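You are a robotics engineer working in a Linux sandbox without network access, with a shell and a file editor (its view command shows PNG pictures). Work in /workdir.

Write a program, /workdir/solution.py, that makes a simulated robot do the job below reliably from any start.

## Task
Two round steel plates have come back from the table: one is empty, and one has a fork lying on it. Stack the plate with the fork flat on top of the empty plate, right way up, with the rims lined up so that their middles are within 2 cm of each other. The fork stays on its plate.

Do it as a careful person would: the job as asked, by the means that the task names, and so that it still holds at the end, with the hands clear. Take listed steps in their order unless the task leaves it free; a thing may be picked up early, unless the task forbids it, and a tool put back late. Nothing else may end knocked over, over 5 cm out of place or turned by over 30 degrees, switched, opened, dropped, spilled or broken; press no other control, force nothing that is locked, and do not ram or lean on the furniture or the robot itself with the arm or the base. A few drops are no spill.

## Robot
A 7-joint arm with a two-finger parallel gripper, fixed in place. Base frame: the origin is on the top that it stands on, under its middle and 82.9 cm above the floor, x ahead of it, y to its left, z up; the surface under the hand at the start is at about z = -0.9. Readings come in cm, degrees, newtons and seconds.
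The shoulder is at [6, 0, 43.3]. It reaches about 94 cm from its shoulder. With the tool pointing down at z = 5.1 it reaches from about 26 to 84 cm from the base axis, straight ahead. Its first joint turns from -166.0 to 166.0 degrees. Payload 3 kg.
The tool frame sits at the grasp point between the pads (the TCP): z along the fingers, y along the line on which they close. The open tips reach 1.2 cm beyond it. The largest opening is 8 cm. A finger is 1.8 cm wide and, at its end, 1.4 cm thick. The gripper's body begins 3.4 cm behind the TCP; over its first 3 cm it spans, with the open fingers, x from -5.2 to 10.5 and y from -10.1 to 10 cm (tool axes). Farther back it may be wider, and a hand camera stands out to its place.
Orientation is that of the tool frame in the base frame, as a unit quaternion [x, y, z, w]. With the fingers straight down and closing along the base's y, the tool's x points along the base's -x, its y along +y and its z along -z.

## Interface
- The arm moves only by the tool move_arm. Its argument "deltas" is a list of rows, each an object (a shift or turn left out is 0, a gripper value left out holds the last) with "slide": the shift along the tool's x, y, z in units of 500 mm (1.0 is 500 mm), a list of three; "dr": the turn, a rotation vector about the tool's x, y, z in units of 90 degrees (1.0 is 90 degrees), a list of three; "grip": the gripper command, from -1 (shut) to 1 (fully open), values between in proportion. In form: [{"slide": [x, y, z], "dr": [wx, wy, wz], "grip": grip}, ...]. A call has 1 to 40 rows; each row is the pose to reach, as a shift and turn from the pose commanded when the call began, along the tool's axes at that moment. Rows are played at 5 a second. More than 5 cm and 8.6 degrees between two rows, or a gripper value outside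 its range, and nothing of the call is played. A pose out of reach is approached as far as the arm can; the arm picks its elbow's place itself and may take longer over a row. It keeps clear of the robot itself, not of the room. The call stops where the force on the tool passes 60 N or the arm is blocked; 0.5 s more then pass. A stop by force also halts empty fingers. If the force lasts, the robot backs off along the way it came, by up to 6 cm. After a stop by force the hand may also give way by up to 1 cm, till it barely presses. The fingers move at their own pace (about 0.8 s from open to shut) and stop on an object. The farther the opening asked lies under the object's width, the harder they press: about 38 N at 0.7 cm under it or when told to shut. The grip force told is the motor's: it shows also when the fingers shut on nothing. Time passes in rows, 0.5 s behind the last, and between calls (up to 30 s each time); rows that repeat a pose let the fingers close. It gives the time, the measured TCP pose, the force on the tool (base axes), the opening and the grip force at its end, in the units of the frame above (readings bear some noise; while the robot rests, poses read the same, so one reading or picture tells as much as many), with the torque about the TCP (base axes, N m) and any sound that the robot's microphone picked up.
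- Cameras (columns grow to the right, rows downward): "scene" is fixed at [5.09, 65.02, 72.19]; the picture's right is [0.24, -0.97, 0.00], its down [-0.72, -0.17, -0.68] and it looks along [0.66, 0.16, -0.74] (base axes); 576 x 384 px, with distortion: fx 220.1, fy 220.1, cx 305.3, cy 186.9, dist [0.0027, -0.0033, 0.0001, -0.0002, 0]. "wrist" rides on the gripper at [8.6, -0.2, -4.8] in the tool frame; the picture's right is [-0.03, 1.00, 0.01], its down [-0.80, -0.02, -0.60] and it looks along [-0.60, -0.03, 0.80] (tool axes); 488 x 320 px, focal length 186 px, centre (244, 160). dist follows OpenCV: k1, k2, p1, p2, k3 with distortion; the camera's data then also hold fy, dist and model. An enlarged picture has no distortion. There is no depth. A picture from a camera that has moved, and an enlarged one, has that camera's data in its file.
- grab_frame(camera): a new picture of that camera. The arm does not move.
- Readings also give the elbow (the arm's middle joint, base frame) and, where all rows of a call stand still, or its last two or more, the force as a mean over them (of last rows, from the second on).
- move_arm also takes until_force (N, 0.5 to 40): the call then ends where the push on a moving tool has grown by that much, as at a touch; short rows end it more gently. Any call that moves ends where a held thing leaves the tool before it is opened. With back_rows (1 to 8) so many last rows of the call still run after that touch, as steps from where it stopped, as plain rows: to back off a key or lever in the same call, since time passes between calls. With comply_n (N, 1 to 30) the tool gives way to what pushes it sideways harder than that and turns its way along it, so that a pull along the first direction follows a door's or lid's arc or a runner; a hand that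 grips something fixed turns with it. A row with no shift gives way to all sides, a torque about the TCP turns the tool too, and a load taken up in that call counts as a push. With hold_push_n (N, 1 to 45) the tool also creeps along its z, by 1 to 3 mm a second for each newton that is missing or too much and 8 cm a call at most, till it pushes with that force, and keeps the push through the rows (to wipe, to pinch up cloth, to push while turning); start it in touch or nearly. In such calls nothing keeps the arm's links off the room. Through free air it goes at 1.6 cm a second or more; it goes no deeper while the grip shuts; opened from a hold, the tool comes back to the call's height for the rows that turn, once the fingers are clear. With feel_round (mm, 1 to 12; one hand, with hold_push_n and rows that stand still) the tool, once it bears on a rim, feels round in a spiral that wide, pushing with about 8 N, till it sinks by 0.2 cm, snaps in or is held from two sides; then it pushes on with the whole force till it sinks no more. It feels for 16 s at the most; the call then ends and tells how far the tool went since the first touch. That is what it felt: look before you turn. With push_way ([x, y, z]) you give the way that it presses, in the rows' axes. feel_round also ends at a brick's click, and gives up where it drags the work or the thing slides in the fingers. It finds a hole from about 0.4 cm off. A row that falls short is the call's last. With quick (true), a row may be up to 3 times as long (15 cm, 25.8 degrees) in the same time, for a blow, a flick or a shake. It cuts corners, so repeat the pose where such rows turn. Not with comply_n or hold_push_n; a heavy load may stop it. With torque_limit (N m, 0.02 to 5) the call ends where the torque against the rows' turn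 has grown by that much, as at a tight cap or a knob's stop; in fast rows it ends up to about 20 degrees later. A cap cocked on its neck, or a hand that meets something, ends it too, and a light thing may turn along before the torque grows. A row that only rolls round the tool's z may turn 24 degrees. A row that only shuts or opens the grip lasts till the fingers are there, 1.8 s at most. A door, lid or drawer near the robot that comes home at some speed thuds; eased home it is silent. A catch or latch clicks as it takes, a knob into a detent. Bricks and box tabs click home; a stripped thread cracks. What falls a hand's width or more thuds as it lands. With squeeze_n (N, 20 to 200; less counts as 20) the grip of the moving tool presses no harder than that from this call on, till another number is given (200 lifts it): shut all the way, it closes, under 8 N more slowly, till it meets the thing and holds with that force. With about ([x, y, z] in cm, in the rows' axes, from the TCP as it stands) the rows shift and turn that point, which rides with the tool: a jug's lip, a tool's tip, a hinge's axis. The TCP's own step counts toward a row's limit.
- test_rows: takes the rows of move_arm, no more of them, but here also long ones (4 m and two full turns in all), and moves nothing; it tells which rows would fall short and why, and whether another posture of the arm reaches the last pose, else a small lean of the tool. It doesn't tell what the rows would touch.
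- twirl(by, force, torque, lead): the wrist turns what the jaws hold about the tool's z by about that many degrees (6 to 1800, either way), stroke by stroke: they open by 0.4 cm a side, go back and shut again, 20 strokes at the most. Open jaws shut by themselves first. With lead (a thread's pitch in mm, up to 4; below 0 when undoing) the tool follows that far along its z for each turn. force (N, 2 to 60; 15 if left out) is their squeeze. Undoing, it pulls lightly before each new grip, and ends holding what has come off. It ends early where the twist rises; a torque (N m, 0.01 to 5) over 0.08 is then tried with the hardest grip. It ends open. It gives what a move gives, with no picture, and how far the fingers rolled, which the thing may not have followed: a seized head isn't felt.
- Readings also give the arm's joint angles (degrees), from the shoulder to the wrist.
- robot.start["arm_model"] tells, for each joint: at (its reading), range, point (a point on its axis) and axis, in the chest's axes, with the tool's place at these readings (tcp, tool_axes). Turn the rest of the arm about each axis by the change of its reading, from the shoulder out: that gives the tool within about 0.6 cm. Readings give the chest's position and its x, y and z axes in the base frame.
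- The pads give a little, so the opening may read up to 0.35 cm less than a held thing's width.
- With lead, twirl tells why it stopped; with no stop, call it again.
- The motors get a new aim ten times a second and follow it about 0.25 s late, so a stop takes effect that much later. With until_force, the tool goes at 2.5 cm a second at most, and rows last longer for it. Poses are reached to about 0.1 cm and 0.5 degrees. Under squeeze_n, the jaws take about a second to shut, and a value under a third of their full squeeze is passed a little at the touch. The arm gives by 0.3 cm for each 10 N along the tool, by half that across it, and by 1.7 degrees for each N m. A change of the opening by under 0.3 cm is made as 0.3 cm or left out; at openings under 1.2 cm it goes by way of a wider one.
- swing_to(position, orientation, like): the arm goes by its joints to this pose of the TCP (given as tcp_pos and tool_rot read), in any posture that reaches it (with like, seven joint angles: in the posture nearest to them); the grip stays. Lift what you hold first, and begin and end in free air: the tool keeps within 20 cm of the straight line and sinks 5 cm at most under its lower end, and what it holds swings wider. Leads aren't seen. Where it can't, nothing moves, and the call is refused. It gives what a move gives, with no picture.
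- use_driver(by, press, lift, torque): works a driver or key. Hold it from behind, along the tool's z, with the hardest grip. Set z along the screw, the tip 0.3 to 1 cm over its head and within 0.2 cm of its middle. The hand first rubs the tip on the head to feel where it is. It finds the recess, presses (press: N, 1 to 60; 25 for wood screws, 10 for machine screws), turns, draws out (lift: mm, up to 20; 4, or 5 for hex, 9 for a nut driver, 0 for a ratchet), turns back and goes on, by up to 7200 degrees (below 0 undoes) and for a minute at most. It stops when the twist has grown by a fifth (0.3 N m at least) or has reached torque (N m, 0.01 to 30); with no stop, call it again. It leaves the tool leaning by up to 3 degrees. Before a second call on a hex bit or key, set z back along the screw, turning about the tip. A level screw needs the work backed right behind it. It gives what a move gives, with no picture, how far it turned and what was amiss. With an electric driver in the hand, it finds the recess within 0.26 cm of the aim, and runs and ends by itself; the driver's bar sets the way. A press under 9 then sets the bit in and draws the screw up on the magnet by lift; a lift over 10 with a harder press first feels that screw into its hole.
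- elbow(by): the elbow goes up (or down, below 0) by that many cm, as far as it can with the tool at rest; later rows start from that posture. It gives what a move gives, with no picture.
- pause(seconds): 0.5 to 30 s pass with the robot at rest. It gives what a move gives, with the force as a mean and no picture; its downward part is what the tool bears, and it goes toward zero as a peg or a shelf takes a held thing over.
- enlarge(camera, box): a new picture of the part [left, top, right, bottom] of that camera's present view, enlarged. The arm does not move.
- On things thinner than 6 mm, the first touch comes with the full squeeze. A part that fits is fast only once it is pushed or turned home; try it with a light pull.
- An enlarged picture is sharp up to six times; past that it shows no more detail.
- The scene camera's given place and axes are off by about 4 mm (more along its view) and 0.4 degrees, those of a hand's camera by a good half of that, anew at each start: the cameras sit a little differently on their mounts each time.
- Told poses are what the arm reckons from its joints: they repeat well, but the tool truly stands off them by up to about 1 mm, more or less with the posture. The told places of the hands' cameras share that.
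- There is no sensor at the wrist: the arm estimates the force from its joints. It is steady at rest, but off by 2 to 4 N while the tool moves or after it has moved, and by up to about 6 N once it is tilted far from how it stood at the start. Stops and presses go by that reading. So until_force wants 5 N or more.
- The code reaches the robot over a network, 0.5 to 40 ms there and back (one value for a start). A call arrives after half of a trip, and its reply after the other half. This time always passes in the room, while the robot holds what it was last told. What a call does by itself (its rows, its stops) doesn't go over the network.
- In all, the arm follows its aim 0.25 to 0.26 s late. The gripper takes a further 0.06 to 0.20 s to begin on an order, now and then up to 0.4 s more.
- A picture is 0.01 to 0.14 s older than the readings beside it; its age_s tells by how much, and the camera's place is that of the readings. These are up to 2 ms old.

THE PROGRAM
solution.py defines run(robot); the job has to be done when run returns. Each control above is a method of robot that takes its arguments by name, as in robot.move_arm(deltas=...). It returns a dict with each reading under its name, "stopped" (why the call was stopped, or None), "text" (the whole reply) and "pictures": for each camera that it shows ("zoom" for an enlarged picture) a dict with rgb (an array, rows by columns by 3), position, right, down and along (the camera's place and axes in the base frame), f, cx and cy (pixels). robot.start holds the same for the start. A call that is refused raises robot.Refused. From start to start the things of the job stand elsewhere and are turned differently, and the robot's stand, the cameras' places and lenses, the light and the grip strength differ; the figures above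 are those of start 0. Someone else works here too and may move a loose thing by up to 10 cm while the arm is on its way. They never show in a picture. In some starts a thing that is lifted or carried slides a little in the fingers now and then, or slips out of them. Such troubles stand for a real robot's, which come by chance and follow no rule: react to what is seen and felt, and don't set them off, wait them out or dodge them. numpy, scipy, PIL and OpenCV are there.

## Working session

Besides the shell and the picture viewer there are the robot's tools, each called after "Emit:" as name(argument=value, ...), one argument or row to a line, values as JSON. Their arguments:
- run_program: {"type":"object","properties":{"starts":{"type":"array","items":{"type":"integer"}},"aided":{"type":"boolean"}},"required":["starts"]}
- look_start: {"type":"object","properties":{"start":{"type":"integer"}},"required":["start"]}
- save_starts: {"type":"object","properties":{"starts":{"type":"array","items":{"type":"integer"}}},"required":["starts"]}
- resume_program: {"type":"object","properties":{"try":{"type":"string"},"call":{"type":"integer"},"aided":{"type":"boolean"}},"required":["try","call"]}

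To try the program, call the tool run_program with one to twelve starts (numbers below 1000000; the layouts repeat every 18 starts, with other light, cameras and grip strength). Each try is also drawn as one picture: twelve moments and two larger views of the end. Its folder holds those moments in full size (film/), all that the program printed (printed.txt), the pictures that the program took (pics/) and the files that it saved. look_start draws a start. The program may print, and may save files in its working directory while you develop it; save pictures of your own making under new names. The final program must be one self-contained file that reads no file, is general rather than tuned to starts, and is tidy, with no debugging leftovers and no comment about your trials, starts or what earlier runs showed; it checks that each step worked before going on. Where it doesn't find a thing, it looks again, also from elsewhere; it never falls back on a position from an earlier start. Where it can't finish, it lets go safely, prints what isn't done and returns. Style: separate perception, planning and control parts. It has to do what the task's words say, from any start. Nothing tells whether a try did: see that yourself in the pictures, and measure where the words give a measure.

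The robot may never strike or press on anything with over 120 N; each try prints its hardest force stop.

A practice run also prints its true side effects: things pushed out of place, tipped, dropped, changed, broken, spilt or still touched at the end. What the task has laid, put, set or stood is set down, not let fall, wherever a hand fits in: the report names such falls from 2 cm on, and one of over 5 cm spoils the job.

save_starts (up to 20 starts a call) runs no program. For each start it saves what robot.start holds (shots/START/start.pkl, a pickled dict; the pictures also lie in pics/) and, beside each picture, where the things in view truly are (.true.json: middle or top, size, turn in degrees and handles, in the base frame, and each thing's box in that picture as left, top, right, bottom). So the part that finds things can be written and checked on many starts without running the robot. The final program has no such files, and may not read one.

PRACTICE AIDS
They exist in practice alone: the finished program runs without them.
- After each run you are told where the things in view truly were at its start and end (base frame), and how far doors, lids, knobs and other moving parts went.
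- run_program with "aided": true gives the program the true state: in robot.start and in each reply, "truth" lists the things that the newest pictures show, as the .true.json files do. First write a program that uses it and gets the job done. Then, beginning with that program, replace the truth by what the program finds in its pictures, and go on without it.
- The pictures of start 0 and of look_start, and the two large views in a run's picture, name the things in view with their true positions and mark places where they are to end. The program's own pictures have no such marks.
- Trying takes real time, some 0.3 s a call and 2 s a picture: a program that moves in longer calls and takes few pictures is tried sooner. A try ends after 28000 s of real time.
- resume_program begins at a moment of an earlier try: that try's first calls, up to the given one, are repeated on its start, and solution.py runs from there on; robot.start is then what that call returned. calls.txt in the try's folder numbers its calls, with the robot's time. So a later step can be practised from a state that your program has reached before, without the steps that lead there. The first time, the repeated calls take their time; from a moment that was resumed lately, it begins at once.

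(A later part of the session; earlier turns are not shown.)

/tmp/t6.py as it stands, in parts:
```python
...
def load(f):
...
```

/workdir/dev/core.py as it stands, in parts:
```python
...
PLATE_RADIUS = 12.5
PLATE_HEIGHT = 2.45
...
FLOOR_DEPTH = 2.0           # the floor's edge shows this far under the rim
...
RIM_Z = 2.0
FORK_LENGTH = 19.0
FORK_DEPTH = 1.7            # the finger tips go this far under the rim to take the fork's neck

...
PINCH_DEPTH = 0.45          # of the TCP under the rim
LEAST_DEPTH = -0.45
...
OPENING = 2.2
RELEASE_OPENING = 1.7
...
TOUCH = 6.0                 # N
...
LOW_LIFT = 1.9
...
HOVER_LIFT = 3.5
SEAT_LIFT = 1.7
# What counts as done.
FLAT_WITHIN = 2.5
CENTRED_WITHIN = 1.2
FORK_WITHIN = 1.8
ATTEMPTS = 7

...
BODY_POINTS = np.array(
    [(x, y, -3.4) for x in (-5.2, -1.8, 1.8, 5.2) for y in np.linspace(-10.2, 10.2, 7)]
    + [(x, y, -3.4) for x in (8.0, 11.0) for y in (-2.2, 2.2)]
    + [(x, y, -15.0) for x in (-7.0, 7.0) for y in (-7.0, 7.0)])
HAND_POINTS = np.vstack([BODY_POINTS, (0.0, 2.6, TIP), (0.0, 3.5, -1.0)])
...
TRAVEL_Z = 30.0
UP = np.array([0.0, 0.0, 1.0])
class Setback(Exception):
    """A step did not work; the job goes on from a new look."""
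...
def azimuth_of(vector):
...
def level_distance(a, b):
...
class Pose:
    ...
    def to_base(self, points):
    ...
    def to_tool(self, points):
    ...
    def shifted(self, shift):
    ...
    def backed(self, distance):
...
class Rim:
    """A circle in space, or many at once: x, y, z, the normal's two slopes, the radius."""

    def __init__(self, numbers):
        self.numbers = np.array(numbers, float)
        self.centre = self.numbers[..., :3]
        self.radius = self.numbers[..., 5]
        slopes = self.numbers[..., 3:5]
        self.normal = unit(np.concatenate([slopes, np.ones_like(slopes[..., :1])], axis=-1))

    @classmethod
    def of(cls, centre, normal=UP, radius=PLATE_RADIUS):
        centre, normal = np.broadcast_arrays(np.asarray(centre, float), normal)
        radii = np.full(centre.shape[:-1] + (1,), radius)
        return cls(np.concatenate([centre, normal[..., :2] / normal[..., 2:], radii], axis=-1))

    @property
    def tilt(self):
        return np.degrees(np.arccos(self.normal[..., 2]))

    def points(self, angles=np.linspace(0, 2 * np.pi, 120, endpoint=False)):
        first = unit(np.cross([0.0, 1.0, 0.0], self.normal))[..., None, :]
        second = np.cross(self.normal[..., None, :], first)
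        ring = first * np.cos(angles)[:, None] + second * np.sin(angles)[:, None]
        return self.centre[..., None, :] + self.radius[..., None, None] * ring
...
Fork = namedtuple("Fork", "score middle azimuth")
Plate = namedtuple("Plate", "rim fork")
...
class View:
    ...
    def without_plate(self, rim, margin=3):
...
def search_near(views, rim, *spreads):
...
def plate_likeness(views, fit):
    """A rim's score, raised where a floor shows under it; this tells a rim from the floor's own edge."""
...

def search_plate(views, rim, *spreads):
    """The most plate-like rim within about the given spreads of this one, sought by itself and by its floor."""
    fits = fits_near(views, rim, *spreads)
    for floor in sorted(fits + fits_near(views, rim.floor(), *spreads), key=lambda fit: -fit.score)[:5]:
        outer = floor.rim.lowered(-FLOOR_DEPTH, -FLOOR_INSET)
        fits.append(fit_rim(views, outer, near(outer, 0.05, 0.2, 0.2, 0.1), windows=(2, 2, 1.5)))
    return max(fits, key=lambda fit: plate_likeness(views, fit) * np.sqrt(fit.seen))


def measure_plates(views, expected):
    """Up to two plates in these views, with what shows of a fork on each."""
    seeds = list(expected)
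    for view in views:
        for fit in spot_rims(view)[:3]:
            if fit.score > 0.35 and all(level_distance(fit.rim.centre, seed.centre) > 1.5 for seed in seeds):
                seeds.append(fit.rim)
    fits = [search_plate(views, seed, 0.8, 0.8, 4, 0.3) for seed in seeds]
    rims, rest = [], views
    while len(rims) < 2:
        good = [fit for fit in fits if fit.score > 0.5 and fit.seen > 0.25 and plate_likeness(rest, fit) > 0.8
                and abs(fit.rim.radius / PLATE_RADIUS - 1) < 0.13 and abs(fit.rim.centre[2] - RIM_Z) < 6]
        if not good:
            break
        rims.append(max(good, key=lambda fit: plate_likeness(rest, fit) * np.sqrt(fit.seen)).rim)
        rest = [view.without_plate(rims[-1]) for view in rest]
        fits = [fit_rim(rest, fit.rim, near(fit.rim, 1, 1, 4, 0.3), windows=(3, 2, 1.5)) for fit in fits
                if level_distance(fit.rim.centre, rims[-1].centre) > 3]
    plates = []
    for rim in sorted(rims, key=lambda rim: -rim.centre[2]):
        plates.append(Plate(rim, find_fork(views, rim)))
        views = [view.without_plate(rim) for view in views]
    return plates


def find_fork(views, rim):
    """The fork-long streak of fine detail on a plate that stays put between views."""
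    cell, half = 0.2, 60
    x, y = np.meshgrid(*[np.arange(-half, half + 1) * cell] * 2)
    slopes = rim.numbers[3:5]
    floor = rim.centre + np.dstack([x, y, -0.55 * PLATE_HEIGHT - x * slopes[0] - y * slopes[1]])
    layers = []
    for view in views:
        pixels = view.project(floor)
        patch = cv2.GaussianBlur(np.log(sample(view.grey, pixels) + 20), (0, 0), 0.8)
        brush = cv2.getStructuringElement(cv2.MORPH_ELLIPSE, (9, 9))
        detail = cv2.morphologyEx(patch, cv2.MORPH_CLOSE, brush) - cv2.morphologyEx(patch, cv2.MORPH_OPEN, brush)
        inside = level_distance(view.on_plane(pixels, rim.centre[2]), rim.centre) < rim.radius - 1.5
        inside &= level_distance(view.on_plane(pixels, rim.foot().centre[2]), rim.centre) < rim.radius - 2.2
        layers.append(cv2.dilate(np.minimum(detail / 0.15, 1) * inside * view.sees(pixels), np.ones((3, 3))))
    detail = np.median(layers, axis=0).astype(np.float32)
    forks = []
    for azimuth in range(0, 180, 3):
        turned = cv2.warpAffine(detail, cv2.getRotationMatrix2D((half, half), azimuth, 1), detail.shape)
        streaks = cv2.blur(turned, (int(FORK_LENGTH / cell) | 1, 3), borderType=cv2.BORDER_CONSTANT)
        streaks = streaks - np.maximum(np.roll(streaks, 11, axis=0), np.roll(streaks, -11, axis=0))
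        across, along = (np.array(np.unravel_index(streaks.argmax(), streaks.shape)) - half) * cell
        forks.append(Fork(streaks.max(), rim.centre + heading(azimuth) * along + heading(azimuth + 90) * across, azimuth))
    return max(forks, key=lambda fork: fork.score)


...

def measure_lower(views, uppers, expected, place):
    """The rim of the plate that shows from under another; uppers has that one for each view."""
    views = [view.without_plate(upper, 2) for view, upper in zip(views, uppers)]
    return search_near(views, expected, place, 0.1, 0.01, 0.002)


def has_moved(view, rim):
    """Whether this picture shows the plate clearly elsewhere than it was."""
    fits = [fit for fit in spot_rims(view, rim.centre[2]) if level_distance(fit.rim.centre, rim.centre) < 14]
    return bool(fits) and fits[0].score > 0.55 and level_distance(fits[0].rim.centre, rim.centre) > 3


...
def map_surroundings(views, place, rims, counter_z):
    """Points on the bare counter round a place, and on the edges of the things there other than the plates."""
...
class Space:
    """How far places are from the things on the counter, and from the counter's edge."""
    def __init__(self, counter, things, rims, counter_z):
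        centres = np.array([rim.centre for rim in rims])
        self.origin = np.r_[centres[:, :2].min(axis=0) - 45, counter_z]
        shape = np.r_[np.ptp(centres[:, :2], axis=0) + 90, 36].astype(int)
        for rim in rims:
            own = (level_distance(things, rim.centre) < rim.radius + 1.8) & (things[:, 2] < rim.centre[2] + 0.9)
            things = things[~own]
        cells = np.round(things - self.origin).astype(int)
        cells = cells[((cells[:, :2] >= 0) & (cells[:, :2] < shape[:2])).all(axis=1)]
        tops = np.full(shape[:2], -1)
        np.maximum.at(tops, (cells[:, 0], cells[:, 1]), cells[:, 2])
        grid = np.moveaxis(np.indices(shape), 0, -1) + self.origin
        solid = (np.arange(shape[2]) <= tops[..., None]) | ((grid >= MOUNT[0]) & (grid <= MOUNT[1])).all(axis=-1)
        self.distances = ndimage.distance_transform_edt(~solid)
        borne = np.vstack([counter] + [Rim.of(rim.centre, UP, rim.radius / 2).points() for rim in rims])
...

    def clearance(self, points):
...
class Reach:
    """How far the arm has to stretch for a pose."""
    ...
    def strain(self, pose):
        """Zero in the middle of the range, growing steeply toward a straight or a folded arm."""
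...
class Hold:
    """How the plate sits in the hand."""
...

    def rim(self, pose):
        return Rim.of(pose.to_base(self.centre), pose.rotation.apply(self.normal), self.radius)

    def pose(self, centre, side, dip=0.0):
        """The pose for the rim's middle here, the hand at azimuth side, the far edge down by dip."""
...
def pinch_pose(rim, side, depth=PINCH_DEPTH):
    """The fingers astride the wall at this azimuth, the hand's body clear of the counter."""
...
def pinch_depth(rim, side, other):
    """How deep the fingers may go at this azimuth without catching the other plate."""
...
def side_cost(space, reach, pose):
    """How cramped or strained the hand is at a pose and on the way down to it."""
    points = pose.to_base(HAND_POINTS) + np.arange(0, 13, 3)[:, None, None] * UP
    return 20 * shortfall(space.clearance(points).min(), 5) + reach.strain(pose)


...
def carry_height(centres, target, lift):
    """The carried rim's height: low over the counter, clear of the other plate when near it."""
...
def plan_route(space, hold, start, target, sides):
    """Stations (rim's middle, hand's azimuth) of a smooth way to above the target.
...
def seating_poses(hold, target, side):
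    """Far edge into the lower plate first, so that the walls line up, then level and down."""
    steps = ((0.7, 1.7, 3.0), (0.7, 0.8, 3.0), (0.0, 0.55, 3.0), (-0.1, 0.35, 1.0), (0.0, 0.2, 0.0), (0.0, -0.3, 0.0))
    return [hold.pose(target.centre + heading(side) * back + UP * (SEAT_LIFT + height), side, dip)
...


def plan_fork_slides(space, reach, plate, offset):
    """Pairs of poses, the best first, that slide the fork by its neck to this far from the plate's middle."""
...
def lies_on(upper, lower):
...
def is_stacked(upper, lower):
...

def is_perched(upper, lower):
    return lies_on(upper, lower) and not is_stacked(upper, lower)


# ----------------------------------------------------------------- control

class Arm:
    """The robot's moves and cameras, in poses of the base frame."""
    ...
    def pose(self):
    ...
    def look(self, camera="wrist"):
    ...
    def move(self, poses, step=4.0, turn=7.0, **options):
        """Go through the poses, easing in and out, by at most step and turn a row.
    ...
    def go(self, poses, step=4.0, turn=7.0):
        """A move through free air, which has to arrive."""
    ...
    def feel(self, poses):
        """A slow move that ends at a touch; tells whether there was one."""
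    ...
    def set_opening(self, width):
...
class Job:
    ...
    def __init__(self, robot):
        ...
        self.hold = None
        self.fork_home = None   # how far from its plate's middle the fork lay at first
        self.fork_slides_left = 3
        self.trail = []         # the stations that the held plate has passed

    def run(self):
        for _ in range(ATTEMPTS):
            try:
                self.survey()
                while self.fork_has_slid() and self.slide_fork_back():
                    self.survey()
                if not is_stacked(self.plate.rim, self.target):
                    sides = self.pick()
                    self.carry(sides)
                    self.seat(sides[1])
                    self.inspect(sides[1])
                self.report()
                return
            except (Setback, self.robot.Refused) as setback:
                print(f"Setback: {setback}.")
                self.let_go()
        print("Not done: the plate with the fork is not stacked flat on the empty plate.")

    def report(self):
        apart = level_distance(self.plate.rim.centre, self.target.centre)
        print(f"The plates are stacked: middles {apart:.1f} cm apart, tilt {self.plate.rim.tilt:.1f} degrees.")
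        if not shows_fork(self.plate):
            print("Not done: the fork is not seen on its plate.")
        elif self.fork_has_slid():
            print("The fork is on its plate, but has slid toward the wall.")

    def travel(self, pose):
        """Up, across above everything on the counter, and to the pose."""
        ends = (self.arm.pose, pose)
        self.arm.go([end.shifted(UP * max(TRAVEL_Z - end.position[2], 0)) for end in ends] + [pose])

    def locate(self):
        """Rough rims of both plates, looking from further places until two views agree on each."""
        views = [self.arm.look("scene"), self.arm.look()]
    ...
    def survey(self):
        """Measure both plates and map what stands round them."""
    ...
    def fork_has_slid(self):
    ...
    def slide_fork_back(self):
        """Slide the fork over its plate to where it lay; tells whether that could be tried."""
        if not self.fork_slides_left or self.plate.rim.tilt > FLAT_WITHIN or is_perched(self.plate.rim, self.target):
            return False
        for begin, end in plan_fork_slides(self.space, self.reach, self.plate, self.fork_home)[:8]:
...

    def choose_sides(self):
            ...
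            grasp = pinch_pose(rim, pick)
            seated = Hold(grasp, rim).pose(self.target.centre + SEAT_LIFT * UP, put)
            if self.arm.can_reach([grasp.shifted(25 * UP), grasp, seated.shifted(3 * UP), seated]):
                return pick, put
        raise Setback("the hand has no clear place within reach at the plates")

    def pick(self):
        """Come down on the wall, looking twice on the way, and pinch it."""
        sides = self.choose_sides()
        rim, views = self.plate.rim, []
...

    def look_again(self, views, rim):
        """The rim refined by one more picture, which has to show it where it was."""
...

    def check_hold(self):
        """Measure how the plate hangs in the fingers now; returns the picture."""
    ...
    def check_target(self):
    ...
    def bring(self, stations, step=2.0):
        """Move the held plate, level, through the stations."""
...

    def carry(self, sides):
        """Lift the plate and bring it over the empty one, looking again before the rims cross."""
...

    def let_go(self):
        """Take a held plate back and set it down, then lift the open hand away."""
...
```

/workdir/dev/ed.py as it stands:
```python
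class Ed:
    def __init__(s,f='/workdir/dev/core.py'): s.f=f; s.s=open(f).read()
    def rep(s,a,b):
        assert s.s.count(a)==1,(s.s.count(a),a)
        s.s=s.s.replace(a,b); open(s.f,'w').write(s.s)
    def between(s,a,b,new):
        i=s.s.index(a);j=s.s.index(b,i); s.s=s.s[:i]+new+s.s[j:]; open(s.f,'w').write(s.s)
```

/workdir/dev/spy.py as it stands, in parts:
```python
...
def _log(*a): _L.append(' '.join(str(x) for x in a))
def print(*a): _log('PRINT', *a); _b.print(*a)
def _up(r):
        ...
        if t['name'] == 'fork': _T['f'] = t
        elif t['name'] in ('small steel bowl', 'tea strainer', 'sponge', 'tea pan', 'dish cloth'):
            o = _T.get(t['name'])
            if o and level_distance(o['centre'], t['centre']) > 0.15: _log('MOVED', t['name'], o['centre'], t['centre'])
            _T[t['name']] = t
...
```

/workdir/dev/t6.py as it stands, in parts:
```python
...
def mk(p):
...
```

```bash
cd /workdir/dev && python3 - <<'E'
from ed import *
e=Ed()
e.rep("FLAT_WITHIN = 2.5","FLAT_WITHIN = 3.0")
e.rep("FORK_DEPTH = 1.7 ","FORK_DEPTH = 1.6 ")
e.rep("ATTEMPTS = 7","ATTEMPTS = 8")
e.rep("(0.0, 0.2, 0.0), (0.0, -0.3, 0.0))","(0.0, 0.2, 0.0), (0.0, -0.05, 0.0))")
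e.rep("-0.55 * PLATE_HEIGHT - x","-0.6 * FLOOR_DEPTH - x")
e.rep("    + [(x, y, -15.0) for x in (-7.0, 7.0) for y in (-7.0, 7.0)])","    + list(product((-7.0, 7.0), (-7.0, 7.0), (-15.0, -24.0))))")
e.rep("np.arange(0, 13, 3)[:, None, None] * UP","np.arange(0, TRAVEL_Z, 3)[:, None, None] * UP")
e.rep('''        grid = np.moveaxis(''','''        tops[tops > 12] = shape[2]      # the tops of tall things are not seen well
        grid = np.moveaxis(''')
e.between('''        good = [fit for fit in fits if fit.score > 0.5''','''        if not good''','''        good = [fit for fit in fits if could_be_plate(fit) and plate_likeness(rest, fit) > 0.8]
''')
e.rep('''def search_plate(''','''def could_be_plate(fit):
    rim = fit.rim
    return (fit.score > 0.5 and fit.seen > 0.25 and abs(rim.radius / PLATE_RADIUS - 1) < 0.13 and rim.tilt < 18
            and -3 < rim.centre[2] - RIM_Z < 6 and np.linalg.norm(rim.centre) < 110)


def search_plate(''')
e.between('''

def is_perched''','''

# ----------------------------------------------------------------- control''','')
e.between('''        self.fork_home = None ''','''    def report(self):''','''        self.trail = []         # the stations that the held plate has passed
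        self.pick_side = self.put_side = None
        self.fork_home = None   # how far from its plate's middle the fork lay at first
        self.fork_slides_left = 3

    def run(self):
        for _ in range(ATTEMPTS):
            try:
                self.stack()
                self.report()
                return
            except (Setback, self.robot.Refused) as setback:
                print(f"Setback: {setback}.")
                self.let_go()
        print("Not done: the plate with the fork is not stacked flat on the empty plate.")

    def stack(self):
        """Do what is left of the job, from wherever the plates lie now."""
        self.survey()
        if not lies_on(self.plate.rim, self.target) and self.slide_fork_back():
            self.survey()
        if level_distance(self.plate.rim.centre, self.target.centre) < 2:
            self.inspect()
        if not is_stacked(self.plate.rim, self.target):
            self.choose_sides()
            self.pick()
            self.carry()
            self.seat()
            self.inspect()
        while is_stacked(self.plate.rim, self.target) and self.slide_fork_back():
            self.inspect()
        if not is_stacked(self.plate.rim, self.target):
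            raise Setback("the plate does not lie flat and centred")

''')
e.rep('''        """Slide the fork over its plate to where it lay; tells whether that could be tried."""
        if not self.fork_slides_left or self.plate.rim.tilt > FLAT_WITHIN or is_perched(self.plate.rim, self.target):
''','''        """Draw a fork that has slid back to where it lay, without lifting it; tells whether it tried."""
        if not (self.fork_has_slid() and self.fork_slides_left):
''')
e.rep('''                return pick, put
''','''                self.pick_side, self.put_side = pick, put
                return
''')
e.between('''        sides = self.choose_sides()''','''    def look_again(''','''        rim, side, views = self.plate.rim, self.pick_side, []
        self.arm.set_opening(OPENING)
        self.travel(pinch_pose(rim, side).shifted(12 * UP))
        rim = self.look_again(views, rim)
        self.arm.go([pinch_pose(rim, side).backed(3.5)], step=3.0)
        rim = self.look_again(views, rim)
        grasp = pinch_pose(rim, side, pinch_depth(rim, side, self.target))
        touched = self.arm.feel([grasp])
        if touched and self.arm.pose.to_tool(grasp.position)[2] > 0.4:
            touched = self.arm.feel([grasp])
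        if touched:
            self.arm.go([self.arm.pose.backed(0.1)])
        depth = pinch_pose(rim, side, 0).to_tool(self.arm.pose.position)[2]
        if depth < LEAST_DEPTH - 0.15:
            raise Setback("the fingers met something before they were astride the wall")
        self.arm.set_opening(0.0)
        if not self.arm.grips_wall:
            raise Setback("the fingers did not close on the plate's wall")
        self.plate = self.plate._replace(rim=rim)
        self.hold, self.trail = Hold.by_wall(rim.radius, depth), []

''')
e.rep('''    def rim(self, pose):''','''    @classmethod
    def by_wall(cls, radius, depth=PINCH_DEPTH):
        """The hold in which the pads lie flat on the wall."""
        rim = Rim.of(np.zeros(3), UP, radius)
        return cls(pinch_pose(rim, 0.0, depth), rim)

    def rim(self, pose):''')
e.rep("seated = Hold(grasp, rim).pose(","seated = Hold.by_wall(rim.radius).pose(")
e.between('''    def carry(self, sides):''','''    def let_go(''','''    def level_at(self, height, side):
        """Look at the held plate and level it at this height until it is seen so; returns its station."""
        for _ in range(4):
            self.check_hold()
            held = self.hold.rim(self.arm.pose)
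            side += (azimuth_of(self.arm.pose.position - held.centre) - side + 180) % 360 - 180
            station = np.r_[held.centre[:2], height], side
            if held.tilt < 2.5 and abs(held.centre[2] - height) < 0.7:
                return station
            self.bring([station], step=0.7)
        raise Setback("the plate does not stay level in the fingers")

    def carry(self):
        """Lift the plate and bring it over the empty one, looking again before the rims cross."""
        rim = self.plate.rim
        height = max(carry_height(rim.centre, self.target, LOW_LIFT), rim.points()[:, 2].max() + 0.8)
        self.bring([(np.r_[rim.centre[:2], height], self.pick_side)], step=0.7)
        centre, side = self.level_at(height, self.pick_side)
        self.check_target()
        route = plan_route(self.space, self.hold, centre, self.target, (side, self.put_side))
        apart = [level_distance(place, self.target.centre) > 2 * self.target.radius + 1 for place, _ in route]
        crossing = apart.index(False)
        self.trail = []
        if crossing > 1:
            self.bring(route[:crossing])
            centre, side = route[crossing - 1]
            self.level_at(centre[2], side)
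        self.bring(route[crossing:])

    def seat(self):
        """Line the rims up by sight, lower the plate into the other, and open the fingers."""
        if abs(self.target.radius / self.hold.radius - 1) < 0.02:
            self.target = Rim.of(self.target.centre, UP, self.hold.radius)
        for attempt in range(5):
            view = self.check_hold()
            held = self.hold.rim(self.arm.pose)
            fit = measure_lower([view], held, self.target, 0.3 if attempt else 1.2)
            if fit.score < 0.6 or fit.seen < 0.08:
                raise Setback("the empty plate is not seen under the held one")
            self.target = fit.rim
            if attempt and level_distance(held.centre, self.target.centre) < 0.5 and held.tilt < 2:
                break
            self.bring([(self.target.centre + HOVER_LIFT * UP, self.put_side)], step=0.7)
        poses = seating_poses(self.hold, self.target, self.put_side)
        self.arm.move(poses, step=0.3, turn=1.0, until_force=1.5 * TOUCH)
        if not self.arm.grips_wall:
            raise Setback("the plate slipped out of the fingers")
        if self.hold.rim(self.arm.pose).centre[2] > self.target.centre[2] + PLATE_HEIGHT + 0.4:
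            raise Setback("the plate was stopped above the empty one")
        self.plate, self.hold = self.plate._replace(rim=self.hold.rim(self.arm.pose)), None
        self.arm.set_opening(RELEASE_OPENING)
        self.arm.go([self.arm.pose.backed(4)], step=0.8)

    def inspect(self):
        """Measure the stack and its fork from close by while the hand rises from it."""
        seated = Rim.of(self.target.centre + SEAT_LIFT * UP, UP, self.plate.rim.radius)
        close = pinch_pose(seated, self.put_side).backed(4)
        if np.linalg.norm(close.position - self.arm.pose.position) > 3:
            self.arm.set_opening(RELEASE_OPENING)
            self.travel(close)
        views = [self.arm.look()]
        for _ in range(2):
            self.arm.go([self.arm.pose.shifted(8 * UP)])
            views.append(self.arm.look())
        upper = search_plate(views, seated, 0.5, 0.3, 3.5, 0.05)
        lower = measure_lower(views, upper.rim, self.target, 0.4)
        if upper.score < 0.55:
            raise Setback("the plate is not seen where it was set down")
        if lower.score > 0.6 and lower.seen > 0.05:
            self.target = lower.rim
        self.plate = Plate(upper.rim, find_fork(views[1:], upper.rim))

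''')
e.between('def measure_lower(','def has_moved(','''def measure_lower(views, upper, expected, place):
    """The rim of the plate that shows from under the upper one."""
    return search_near([view.without_plate(upper, 2) for view in views], expected, place, 0.1, 0.01, 0.002)


''')
s=Ed('/workdir/dev/spy.py')
s.rep("elif t['name'] in ('small steel bowl', 'tea strainer', 'sponge', 'tea pan', 'dish cloth'):","elif t['name'] in ('small steel bowl', 'tea strainer', 'sponge', 'tea pan', 'dish cloth', 'blender jug', 'blender lid', 'kitchen spray bottle', 'rice cooker lid'):")
s.rep("if o and level_distance(o['centre'], t['centre']) > 0.15: _log(","if o and (level_distance(o['centre'], t['centre']) > 0.15 or abs(o.get('yaw', 0) - t.get('yaw', 0)) > 1): print(")
E
cd ..; (cat dev/core.py dev/spy.py dev/drop.py; echo "_RANGE=(1,24)") > solution.py; python3 -c "import solution"
```

```text
(no output)
```

Emit:
run_program(
  starts=[28,30,34,19,32],
  aided=true,
)

```text
start 28: the program ran to its end; ended at 301 s after 207 calls; force stops 0; side effects: none; picture: runs/010_start28/film.png
truly, at the start (base frame, cm): steel plate middle [33.1, 35.0, 1.1], turned -132.0 degrees; steel plate middle [75.2, 49.9, 1.1], turned -44.0 degrees; rice tin lid middle [55.4, -2.9, 9.4], turned -175.0 degrees; rice tin middle [55.4, -2.9, 4.9], turned -175.0 degrees; rice cooker plug middle [78.7, -12.0, 20.9], turned -132.0 degrees; rice cooker lid middle [76.5, 8.1, 17.6], turned -132.0 degrees; small tea tin lid middle [68.0, -15.2, 4.9], turned -146.0 degrees; red gas valve middle [54.9, -29.0, 19.7], turned to 0.0 degrees (shut 90.0, open 0.0); lump of jaggery middle [44.0, -8.9, 1.6], turned -173.0 degrees; tea pan middle [49.9, 11.8, 4.8], turned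 -132.0 degrees; lump of jaggery middle [40.7, -6.9, 1.6], turned -162.0 degrees; small tea tin middle [68.0, -15.2, 2.6], turned -146.0 degrees; jaggery bowl middle [41.4, -9.5, 1.7], turned 172.0 degrees; lump of jaggery middle [42.1, -12.1, 1.5], turned -175.0 degrees; rice cooker heat dial middle [68.3, 15.4, 5.1], turned to 210.0 degrees (shut 210.0, open 0.0); lump of jaggery middle [38.8, -10.1, 1.8], turned -175.0 degrees
truly, at the end (base frame, cm): steel plate middle [77.8, 50.5, 2.6], turned -121.0 degrees; steel plate middle [78.0, 50.4, 1.1], turned -43.0 degrees; small steel bowl middle [58.0, 33.0, 1.9], turned -130.0 degrees; fork middle [78.4, 50.5, 2.8], turned -121.0 degrees; blender lid middle [95.0, 29.1, 36.1], turned -132.0 degrees; blender speed dial middle [88.1, 35.3, 8.4], turned to 0.0 degrees (shut 0.0, open 120.0); blender jug middle [93.3, 27.3, 25.2], turned -132.0 degrees; rice cooker heat dial middle [68.3, 15.4, 5.1], turned to 210.0 degrees (shut 210.0, open 0.0); tea pan middle [49.9, 11.8, 4.8], turned -132.0 degrees; rice cooker lid middle [76.5, 8.1, 17.6], turned -132.0 degrees; kitchen spray bottle trigger middle [100.6, 52.3, 17.9], turned to -0.0 degrees (shut 0.0, open 20.0); tea strainer middle [43.0, 22.0, 2.3], turned -132.0 degrees; kitchen spray bottle middle [97.6, 51.9, 11.1], turned -171.0 degrees
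truly, parts that move: red gas valve turns from 90 (shut) to 0 (open) degrees: 0 at the start, 0 to 0 on the way, 0 at the end; rice cooker heat dial turns from 210 (shut) to 0 (open) degrees: 210 at the start, 210 to 210 on the way, 210 at the end; blender speed dial turns from 0 (shut) to 120 (open) degrees: 0 at the start, 0 to 0 on the way, 0 at the end; kitchen spray bottle trigger turns from 0 (shut) to 20 (open) degrees: -0 at the start, -0 to -0 on the way, -0 at the end
DROP 7.5 a [68.3, 53.2, 3.7] -129 5 | b [75.2, 49.9, 1.1] -44 0 | f [68.5, 53.2, 3.9] -129 5 0.26
Setback: the plate slipped out of the fingers.
Setback: the plate is not seen clearly in the hand.
Setback: the arm did not arrive (out of reach).
Setback: the arm did not arrive (out of reach).
Setback: the arm did not arrive (out of reach).
Setback: the arm did not arrive (out of reach).
Setback: the arm did not arrive (out of reach).
Setback: the arm did not arrive (out of reach).
Not done: the plate with the fork is not stacked flat on the empty plate.
TRUE [-0.2  0.1  1.5] tilt 3 fork [0.6 0.  0.2]

start 30: the program ran to its end; ended at 331 s after 220 calls; force stops 0; side effects: fork was pushed out of place; picture: runs/010_start30/film.png
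truly, at the start (base frame, cm): steel plate middle [32.9, 23.9, 0.6], turned -138.0 degrees; steel plate middle [75.5, 32.8, 0.6], turned -55.0 degrees; fork middle [32.9, 23.9, 0.8], turned -138.0 degrees; tea strainer middle [41.3, 9.9, 1.9], turned -138.0 degrees; small steel bowl middle [60.0, 20.6, 1.4], turned -93.0 degrees; tea pan middle [49.5, 0.4, 4.3], turned -142.0 degrees; steel tumbler middle [29.6, -3.9, 3.9], turned -138.0 degrees; top left drawer unit drawer middle [55.9, 28.0, -13.6], slid to 0.0 (shut 0.0, open 47.5); rice cooker heat dial middle [65.8, 0.6, 4.6], turned to 210.0 degrees (shut 210.0, open 0.0)
truly, at the end (base frame, cm): steel plate middle [63.3, 42.0, 2.5], turned -129.0 degrees; steel plate middle [75.5, 32.8, 0.6], turned -55.0 degrees; fork middle [59.4, 46.4, 1.6], turned -138.0 degrees; sponge middle [68.6, 62.6, 1.0]; small steel bowl middle [60.0, 20.6, 1.4], turned -93.0 degrees
truly, parts that move: top left drawer unit drawer slides from 0 (shut) to 475 (open) mm: 0 at the start, 0 to 0 on the way, 0 at the end; rice cooker heat dial turns from 210 (shut) to 0 (open) degrees: 210 at the start, 210 to 210 on the way, 210 at the end; blender speed dial turns from 0 (shut) to 120 (open) degrees: 0 at the start, 0 to 0 on the way, 0 at the end; blender drive turns from 0 (shut) to 180 (open) degrees: -0 at the start, -0 to -0 on the way, -0 at the end; second left drawer unit drawer slides from 0 (shut) to 475 (open) mm: 0 at the start, 0 to 0 on the way, 0 at the end; top sink unit drawer slides from 0 (shut) to 475 (open) mm: 0 at the start, 0 to 0 on the way, 0 at the end
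DROP 15.4 a [63.3, 42.0, 2.5] -129 11 | b [75.5, 32.8, 0.6] -55 0 | f [59.4, 46.4, 1.6] -138 10 0.0
Setback: the plate slipped out of the fingers.
Setback: the fingers met something before they were astride the wall.
Setback: the fingers met something before they were astride the wall.
Setback: the fingers met something before they were astride the wall.
Setback: the fingers met something before they were astride the wall.
Setback: the fingers met something before they were astride the wall.
Setback: the fingers met something before they were astride the wall.
Setback: the fingers met something before they were astride the wall.
Not done: the plate with the fork is not stacked flat on the empty plate.
TRUE [-12.2   9.2   1.9] tilt 11 fork [-3.9  4.4 -0.9]

start 34: the program ran to its end; ended at 105 s after 76 calls; force stops 0; side effects: none; picture: runs/010_start34/film.png
truly, at the start (base frame, cm): steel plate middle [29.9, 34.6, 0.3], turned -131.0 degrees; steel plate middle [67.6, 49.0, 0.3], turned -69.0 degrees; tea strainer middle [40.0, 21.7, 1.5], turned -131.0 degrees; fork middle [29.9, 34.6, 0.5], turned -131.0 degrees; tea pan middle [48.7, 12.1, 3.9], turned -131.0 degrees; steel tumbler middle [32.2, 7.0, 3.6], turned -125.0 degrees; small steel bowl middle [55.6, 33.5, 1.0], turned -170.0 degrees; rice cooker heat dial middle [65.3, 15.4, 4.2], turned to 210.0 degrees (shut 210.0, open 0.0); rice tin lid middle [49.4, -3.5, 8.5], turned -140.0 degrees; steel tumbler middle [27.0, -3.2, 3.6], turned -142.0 degrees; rice tin middle [49.4, -3.5, 4.0], turned -140.0 degrees; rice cooker lid middle [73.6, 8.1, 16.8], turned -131.0 degrees; lump of jaggery middle [38.8, -9.0, 0.7], turned -124.0 degrees; top left drawer unit drawer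 middle [52.3, 41.4, -13.9], slid to 0.0 (shut 0.0, open 47.5); lump of jaggery middle [35.1, -10.1, 0.8], turned -113.0 degrees; rice cooker middle [73.6, 8.1, 6.6], turned -131.0 degrees
truly, at the end (base frame, cm): steel plate middle [67.6, 49.0, 2.0], turned -49.0 degrees; steel plate middle [67.6, 49.0, 0.3], turned -69.0 degrees; blender speed dial middle [84.9, 35.4, 7.5], turned to 0.0 degrees (shut 0.0, open 120.0); blender jug middle [90.2, 27.4, 24.3], turned -131.0 degrees; fork middle [67.4, 48.1, 2.2], turned -47.0 degrees; small steel bowl middle [55.6, 33.5, 1.0], turned -170.0 degrees; blender lid middle [91.9, 29.3, 35.2], turned -131.0 degrees; rice cooker heat dial middle [65.3, 15.4, 4.2], turned to 210.0 degrees (shut 210.0, open 0.0); rice cooker lid middle [73.6, 8.1, 16.8], turned -131.0 degrees; blender middle [91.9, 29.3, 6.5], turned -131.0 degrees; rice cooker middle [73.6, 8.1, 6.6], turned -131.0 degrees; tea pan middle [48.7, 12.1, 3.9], turned -131.0 degrees; kitchen spray bottle trigger middle [99.0, 51.9, 17.0], turned to -0.0 degrees (shut 0.0, open 20.0); kitchen spray bottle middle [99.9, 49.0, 10.3], turned -74.0 degrees; blender cord middle [95.1, 13.7, 4.6]; top left drawer unit drawer middle [52.3, 41.4, -13.9], slid to 0.0 (shut 0.0, open 47.5)
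truly, parts that move: rice cooker heat dial turns from 210 (shut) to 0 (open) degrees: 210 at the start, 210 to 210 on the way, 210 at the end; top left drawer unit drawer slides from 0 (shut) to 475 (open) mm: 0 at the start, 0 to 0 on the way, 0 at the end; blender speed dial turns from 0 (shut) to 120 (open) degrees: 0 at the start, 0 to 0 on the way, 0 at the end; kitchen spray bottle trigger turns from 0 (shut) to 20 (open) degrees: -0 at the start, -0 to -0 on the way, -0 at the end; second left drawer unit drawer slides from 0 (shut) to 475 (open) mm: 0 at the start, 0 to 0 on the way, 0 at the end
DROP 20.4 a [48.7, 57.2, 1.6] -135 8 | b [67.6, 49.0, 0.3] -69 0 | f [48.2, 57.3, 1.8] -133 8 0.0
Setback: the plate slipped out of the fingers.
The plates are stacked: middles 0.0 cm apart, tilt 0.8 degrees.
TRUE [0.  0.  1.7] tilt 1 fork [-0.2 -0.9  0.2]

start 19: the program ran to its end; ended at 150 s after 110 calls; force stops 0; side effects: fork was pushed out of place; picture: runs/010_start19/film.png
truly, at the start (base frame, cm): steel plate middle [31.4, 33.1, 1.0], turned -134.0 degrees; steel plate middle [73.7, 43.8, 1.0], turned 48.0 degrees; small steel bowl middle [56.0, 31.9, 1.8], turned -96.0 degrees; rice cooker heat dial middle [66.0, 12.5, 4.9], turned to 210.0 degrees (shut 210.0, open 0.0); tea pan middle [48.7, 8.9, 4.7], turned -149.0 degrees; tea strainer middle [42.7, 20.7, 2.2], turned -127.0 degrees; blender speed dial middle [86.4, 31.7, 8.2], turned to 0.0 degrees (shut 0.0, open 120.0); rice cooker lid middle [74.0, 4.9, 17.5], turned -134.0 degrees; top left drawer unit drawer middle [54.0, 39.0, -13.2], slid to 0.0 (shut 0.0, open 47.5); fork middle [31.4, 33.1, 1.2], turned -134.0 degrees; blender jug middle [91.4,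 23.5, 25.0], turned -134.0 degrees; rice cooker middle [74.0, 4.8, 7.4], turned -134.0 degrees; blender middle [93.1, 25.3, 7.2], turned -134.0 degrees; steel tumbler middle [31.2, 5.7, 4.3], turned -122.0 degrees; sponge middle [67.4, 71.7, 1.4]
truly, at the end (base frame, cm): steel plate middle [73.8, 43.9, 2.7], turned -136.0 degrees; steel plate middle [73.8, 43.9, 1.0], turned 48.0 degrees; fork middle [70.8, 44.7, 2.8], turned -135.0 degrees; small steel bowl middle [56.0, 31.9, 1.8], turned -96.0 degrees; sponge middle [67.4, 71.7, 1.4]; blender speed dial middle [86.4, 31.7, 8.2], turned to 0.0 degrees (shut 0.0, open 120.0); top left drawer unit drawer middle [54.0, 39.0, -13.2], slid to 0.0 (shut 0.0, open 47.5); dish cloth middle [89.3, 66.7, -0.2], its own corners [[89.2, 83.3, -0.2], [73.1, 67.2, -0.1], [89.3, 50.9, -0.2], [105.3, 67.0, -0.1]], 100% lying open; blender jug middle [91.4, 23.5, 25.0], turned -134.0 degrees; kitchen spray bottle middle [100.8, 51.8, 11.0], turned -158.0 degrees; rice cooker heat dial middle [66.0, 12.5, 4.9], turned to 210.0 degrees (shut 210.0, open 0.0); kitchen spray bottle trigger middle [103.7, 53.0, 17.8], turned to -0.0 degrees (shut 0.0, open 20.0); blender middle [93.1, 25.3, 7.2], turned -134.0 degrees; tea strainer middle [42.7, 20.7, 2.2], turned -127.0 degrees
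truly, parts that move: rice cooker heat dial turns from 210 (shut) to 0 (open) degrees: 210 at the start, 210 to 210 on the way, 210 at the end; blender speed dial turns from 0 (shut) to 120 (open) degrees: 0 at the start, 0 to 0 on the way, 0 at the end; top left drawer unit drawer slides from 0 (shut) to 475 (open) mm: 0 at the start, 0 to 0 on the way, 0 at the end; kitchen spray bottle trigger turns from 0 (shut) to 20 (open) degrees: -0 at the start, -0 to -0 on the way, -0 at the end; second left drawer unit drawer slides from 0 (shut) to 475 (open) mm: 0 at the start, 0 to 0 on the way, 0 at the end; blender drive turns from 0 (shut) to 180 (open) degrees: -0 at the start, -0 to -0 on the way, -0 at the end; top sink unit drawer slides from 0 (shut) to 475 (open) mm: 0 at the start, 0 to 0 on the way, 0 at the end
DROP 16.6 a [59.7, 52.2, 2.8] -135 11 | b [73.7, 43.8, 1.0] 48 0 | f [59.6, 52.0, 3.0] -136 11 0.0
Setback: the plate slipped out of the fingers.
The plates are stacked: middles 0.1 cm apart, tilt 1.9 degrees.
The fork is on its plate, but has slid toward the wall.
TRUE [0.  0.  1.7] tilt 2 fork [-3.   0.8  0.1]

start 32: the program ran to its end; ended at 116 s after 77 calls; force stops 0; side effects: none; picture: runs/010_start32/film.png
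truly, at the start (base frame, cm): steel plate middle [52.8, 5.3, 0.8], turned -174.0 degrees; steel plate middle [92.5, -6.8, 0.8], turned -4.0 degrees; fork middle [52.8, 5.3, 1.1], turned -174.0 degrees; tea strainer middle [51.4, -10.9, 1.9], turned -174.0 degrees; steel tumbler middle [33.7, -15.2, 4.2], turned -174.0 degrees; small steel bowl middle [69.1, -5.5, 1.6], turned -145.0 degrees; tea pan middle [51.0, -24.0, 4.5], turned 169.0 degrees
truly, at the end (base frame, cm): steel plate middle [92.1, -7.1, 2.5], turned -5.0 degrees; steel plate middle [92.1, -7.0, 0.8], turned -4.0 degrees; fork middle [93.2, -7.7, 2.7], turned -8.0 degrees; blender speed dial middle [93.6, -31.6, 8.0], turned to 0.0 degrees (shut 0.0, open 120.0); small steel bowl middle [69.1, -5.5, 1.6], turned -145.0 degrees; blender jug middle [92.0, -41.0, 24.8], turned -174.0 degrees; rice cooker heat dial middle [65.6, -32.9, 4.8], turned to 210.0 degrees (shut 210.0, open 0.0); blender lid middle [94.5, -40.8, 35.8], turned -174.0 degrees; blender middle [94.5, -40.8, 7.1], turned -174.0 degrees; rice cooker lid middle [66.7, -43.9, 17.3], turned -174.0 degrees; tea pan middle [51.0, -24.0, 4.5], turned 169.0 degrees; kitchen spray bottle middle [113.2, -26.0, 10.8], turned -173.0 degrees; kitchen spray bottle trigger middle [116.3, -25.7, 17.6], turned to -0.0 degrees (shut 0.0, open 20.0); rice cooker middle [66.7, -43.9, 7.2], turned -174.0 degrees; top left drawer unit drawer middle [73.8, -5.0, -13.3], slid to 0.0 (shut 0.0, open 47.5); tea strainer middle [51.4, -10.9, 1.9], turned -174.0 degrees
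truly, parts that move: blender speed dial turns from 0 (shut) to 120 (open) degrees: 0 at the start, 0 to 0 on the way, 0 at the end; rice cooker heat dial turns from 210 (shut) to 0 (open) degrees: 210 at the start, 210 to 210 on the way, 210 at the end; top left drawer unit drawer slides from 0 (shut) to 475 (open) mm: 0 at the start, 0 to 0 on the way, 0 at the end; second left drawer unit drawer slides from 0 (shut) to 475 (open) mm: 0 at the start, 0 to 0 on the way, 0 at the end; kitchen spray bottle trigger turns from 0 (shut) to 20 (open) degrees: -0 at the start, -0 to -0 on the way, -0 at the end; top sink unit drawer slides from 0 (shut) to 475 (open) mm: 0 at the start, 0 to 0 on the way, 0 at the end
DROP 5.2 a [93.4, -2.4, 3.1] -89 7 | b [92.5, -6.8, 0.8] -4 0 | f [93.3, -2.9, 3.2] -89 7 0.0
Setback: the plate slipped out of the fingers.
The plates are stacked: middles 0.1 cm apart, tilt 0.6 degrees.
TRUE [ 0.  -0.1  1.7] tilt 1 fork [ 1.1 -0.6  0.2]
```

```bash
cd /workdir && python3 dev/lg.py 010_start28 60 140 | grep -v 'elbow\|^test\|look_again' | cut -c1-190; echo; python3 dev/lg.py 010_start30 75 100 | grep -v 'elbow\|^test\|measure_plates'| cut -c1-190; echo; python3 dev/lg.py 010_start19 75 160 | grep -v 'elbow\|^test\|measure_plates\|measure_lower\|plan_r' | cut -c1-190
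```

```text
move n5 t60.0 [64.76 51.4 6.27] F [0.1 2.7 0.6] op 0.0 J [48 75 1 60 -75 53 26] STOP5 the held thing left th a [77.8 49.6 2.5] -126 5 | b [78.1 49.3 1.1] -47 0 | f [78.0 49.6 2.8] -126 5
PRINT Setback: the plate slipped out of the fingers.
## measure_plates 3.2s ['erra [-0.72 -0.14 -0.23] tilt 4.2/5 r 12.32 fork 0.75']
## measure_plates 3.2s ['erra [-0.84 -0.2 -0.1 ] tilt 4.0/5 r 12.27 fork 0.75']
## measure_lower 0.4s errb [-0.37 -0.13 -0.22] tilt 0.0/0 r 12.56 q 0.87 seen 0.27
## plan_sides 0.0s [174.63 174.44 169.63 174.44]
move n1 t107.3 [65.45 50.36 4.01] F [1.3 -0.2 2.4] op 0.29 J [32 74 13 63 -38 34 -20] a [77.4 50.4 2.5] -122 5 | b [77.7 50.1 1.1] -44 0 | f [77.8 50.3 2.7] -123 5
move n5 t108.8 [65.42 50.48 5.92] F [-0.4 1.6 0.7] op 0.86 J [35 71 10 65 -40 36 -17] a [77.5 50.3 2.7] -122 6 | b [77.8 50.2 1.1] -44 0 | f [78.0 50.3 2.8] -122 6
## measure_held 0.3s erra [-0.89 -3.2 0.41] tilt 10.5/7 r 12.55 q 0.45 depth 0.56
PRINT Setback: the plate is not seen clearly in the hand.
move n3 t110.3 [65.41 50.4 5.85] F [0.4 1.3 0.5] op 0.31 J [35 71 10 65 -40 36 -16] a [77.7 50.4 2.7] -121 6 | b [78.0 50.3 1.1] -43 0 | f [78.3 50.4 2.8] -121 6
move n18 t112.2 [65.46 50.43 5.08] F [0.3 0.4 0.8] op 0.26 J [35 72 9 64 -40 35 -16] STOP7 the force on the tool a [77.8 50.5 2.6] -121 3 | b [78.0 50.4 1.1] -43 0 | f [78.4 50.5 2.8] -121 3
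## measure_plates 3.2s ['errb [-0.37 -0.3 -0.23] tilt 4.9/0 r 12.13 fork 0.79']
## measure_plates 4.3s ['errb [-0.31 -0.27 -0.25] tilt 4.8/0 r 12.11 fork 0.76']

move n1 t76.5 [51.46 39.51 32.96] F [0.8 -1.4 -1.0] op 2.2 J [15 18 28 112 -10 53 12] a [63.3 42.0 2.5] -129 11 | b [75.5 32.8 0.6] -55 0 | f [59.4 46.4 1.6] -138 10
## look_again 0.1s erra [-0.02 0.14 -0.18] tilt 10.6/11 r 12.53
## look_again 0.2s erra [0.17 0.1 -0.41] tilt 11.3/11 r 12.68
move n16 t83.9 [55.04 51.56 1.52] F [-0.6 -0.1 -1.2] op 2.17 J [42 72 12 68 -46 52 38] STOP13 the force on the tool 
move n6 t85.0 [55.02 51.57 1.52] F [-1.1 0.2 -0.7] op 2.2 J [42 72 12 68 -46 52 38] STOP3 the force on the tool 
PRINT Setback: the fingers met something before they were astride the wall.

move n1 t77.3 [47.98 48.06 33.25] F [0.5 -0.3 0.0] op 2.24 J [30 22 21 105 -9 54 10] a [59.7 52.2 2.8] -135 11 | b [73.7 43.8 1.0] 48 0 | f [59.6 52.0 3.0] -136 11
## look_again 0.1s erra [-0.52 0.08 0.51] tilt 9.5/11 r 12.29
## look_again 0.2s erra [-0.18 0.2 0.14] tilt 10.6/11 r 12.56
move n16 t86.0 [48.42 57.67 1.88] F [1.3 -0.8 1.0] op 2.24 J [52 69 7 72 -44 45 23] STOP16 the force on the tool 
move n4 t87.2 [48.38 57.69 1.88] F [0.8 -0.5 1.1] op 2.24 J [52 69 7 72 -44 45 23] STOP4 the force on the tool 
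move n1 t89.5 [48.39 57.66 2.02] F [1.2 -0.6 1.5] op 0.32 J [53 69 6 72 -44 45 24] a [58.8 51.2 2.7] -141 10 | b [73.7 43.8 1.0] 48 0 | f [55.9 52.3 2.4] -139 10
move n10 t92.0 [48.17 57.87 7.21] F [0.6 -0.4 -3.4] op 0.28 J [49 61 10 79 -41 45 20] a [58.6 51.5 5.1] -141 3 | b [73.7 43.8 1.0] 48 0 | f [55.7 52.6 5.5] -139 3
## measure_held 0.3s erra [-0.14 0.2 0.17] tilt 3.5/3 r 12.56 q 0.82 depth -0.09
move n3 t93.5 [48.21 57.91 7.29] F [0.3 -0.1 -2.9] op 0.28 J [51 62 9 77 -42 48 20] a [58.8 51.5 5.7] -140 1 | b [73.7 43.8 1.0] 48 0 | f [55.8 52.6 6.0] -139 1
## measure_held 0.3s erra [-0.2 0.21 0.24] tilt 0.6/1 r 12.56 q 0.95 depth -0.04
move n14 t97.5 [63.11 49.54 7.37] F [1.1 -0.5 -3.3] op 0.28 J [39 66 7 70 -42 43 4] a [74.1 43.8 5.9] -137 0 | b [73.7 43.8 1.0] 48 0 | f [71.0 44.7 6.1] -136 0
## measure_held 0.4s erra [-0.26 0.16 0.21] tilt 0.3/0 r 12.56 q 0.94 depth -0.01
move n5 t99.5 [62.82 49.49 5.55] F [1.7 -0.2 -2.3] op 0.28 J [40 68 6 69 -43 42 5] a [73.8 43.8 4.1] -136 0 | b [73.7 43.8 1.0] 48 0 | f [70.8 44.7 4.4] -135 0
## measure_held 0.4s erra [-0.24 0.16 0.29] tilt 0.1/0 r 12.56 q 0.90 depth 0.03
move n15 t103.6 [62.79 49.48 3.79] F [0.9 -1.3 0.1] op 0.28 J [40 71 5 67 -43 41 4] a [73.8 43.9 2.7] -136 2 | b [73.8 43.9 1.0] 48 0 | f [70.8 44.7 2.8] -135 2
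PRINT The plates are stacked: middles 0.1 cm apart tilt 1.9 degrees.
PRINT The fork is on its plate but has slid toward the wall.
## report 0.0s erra [-0.1 0.19 0.16] tilt 1.9/2 r 12.54 fork 0.81
PRINT TRUE [0. 0. 1.7] tilt 2 fork [-3. 0.8 0.1]
```

```bash
cd /workdir && python3 dev/lg.py 010_start28 139 152 all | cut -c1-150 | head -5; grep -h '^test' runs/0{09,10}*/log.txt | grep -v 'every row is in' | cut -c1-260 | head -3; cat > /tmp/t10.py <<'E'
import sys; sys.path.insert(0,'/workdir/dev')
from t6 import *
import core
D=pickle.load(open('runs/010_start19/data.pkl','rb')); P=D['P']; reach=Reach(D['start'])
L=[p for p in P if 'look_over' in p['who']][-6:]; T=L[-1]['T']; C=[];Th=[]
for k in (0,3):
    vs=[mk(p)[0] for p in L[k:k+3]]; F=measure_plates(vs,[Rim.of(np.array(T[j]['centre'])+[0,0,1]) for j in 'ab']); rims=[p.rim for p in F]
    a,b=map_surroundings(vs,rims[0].centre,rims,-.25); C.append(a);Th.append(b)
sp=Space(np.vstack(C),np.vstack(Th),rims,-.25)
rim=Rim.of([73.8,43.9,3.9]); pl=Plate(rim,Fork(.8,np.array([70.8,44.7,3.9]),45))
o=core.side_cost
def sc(s,r,p):
    pts=p.to_base(HAND_POINTS); out.append((p.rotation.as_euler('ZYX',degrees=True).round(),r.strain(p).round(1),s.clearance(pts).min().round(1),(p.to_base(BODY_POINTS)[:,2].min()-3.9).round(1))); return o(s,r,p)
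out=[]; core.side_cost=sc
print(len(plan_fork_slides(sp,reach,pl,.3)))
for x in sorted(out[1::2],key=lambda x:x[1])[:40:3]: print(*x)
E
python3 /tmp/t10.py
```

```text
move n10 t140.4 [35.17 20.71 32.0] F [-0.1 0.1 1.1] op 7.96 J [20 -20 16 156 7 52 -5] a [77.8 50.5 2.6] -121 3 | b [78.0 50.4 1.1] -43 0 | f [78.4 50.
move n6 t142.5 [25.45 30.16 32.08] F [0.4 0.6 0.0] op 7.96 J [33 -21 25 155 11 53 -8] 
move n9 t145.4 [40.86 8.18 31.95] F [-0.4 -0.1 0.3] op 7.96 J [7 -19 6 156 3 52 -2] 
move n12 t149.2 [12.68 35.27 32.13] F [0.8 0.1 0.0] op 7.96 J [46 -22 35 155 15 54 -12] 
2
[ 45. -24. 168.] 0.3 4.2 -0.7
[-135.   24. -172.] 0.4 3.8 -1.5
[ 45. -24. 180.] 0.8 3.1 0.9
[-135.   24.  176.] 1.0 2.9 -1.5
[ 45. -18. 168.] 1.6 4.2 -0.2
[  45.  -24. -168.] 1.9 2.8 -0.7
[ 45. -18. 176.] 2.2 3.5 0.9
[-135.   18. -180.] 2.8 3.2 -0.3
[  45.  -18. -172.] 4.0 2.9 0.4
[-135.   12. -168.] 4.9 4.0 0.3
[ 45. -12. 172.] 5.4 4.0 0.9
[-135.   12. -176.] 6.1 3.7 0.8
[  45.  -12. -176.] 7.9 3.3 1.5
[-135.   12.  172.] 9.0 3.0 0.8
```

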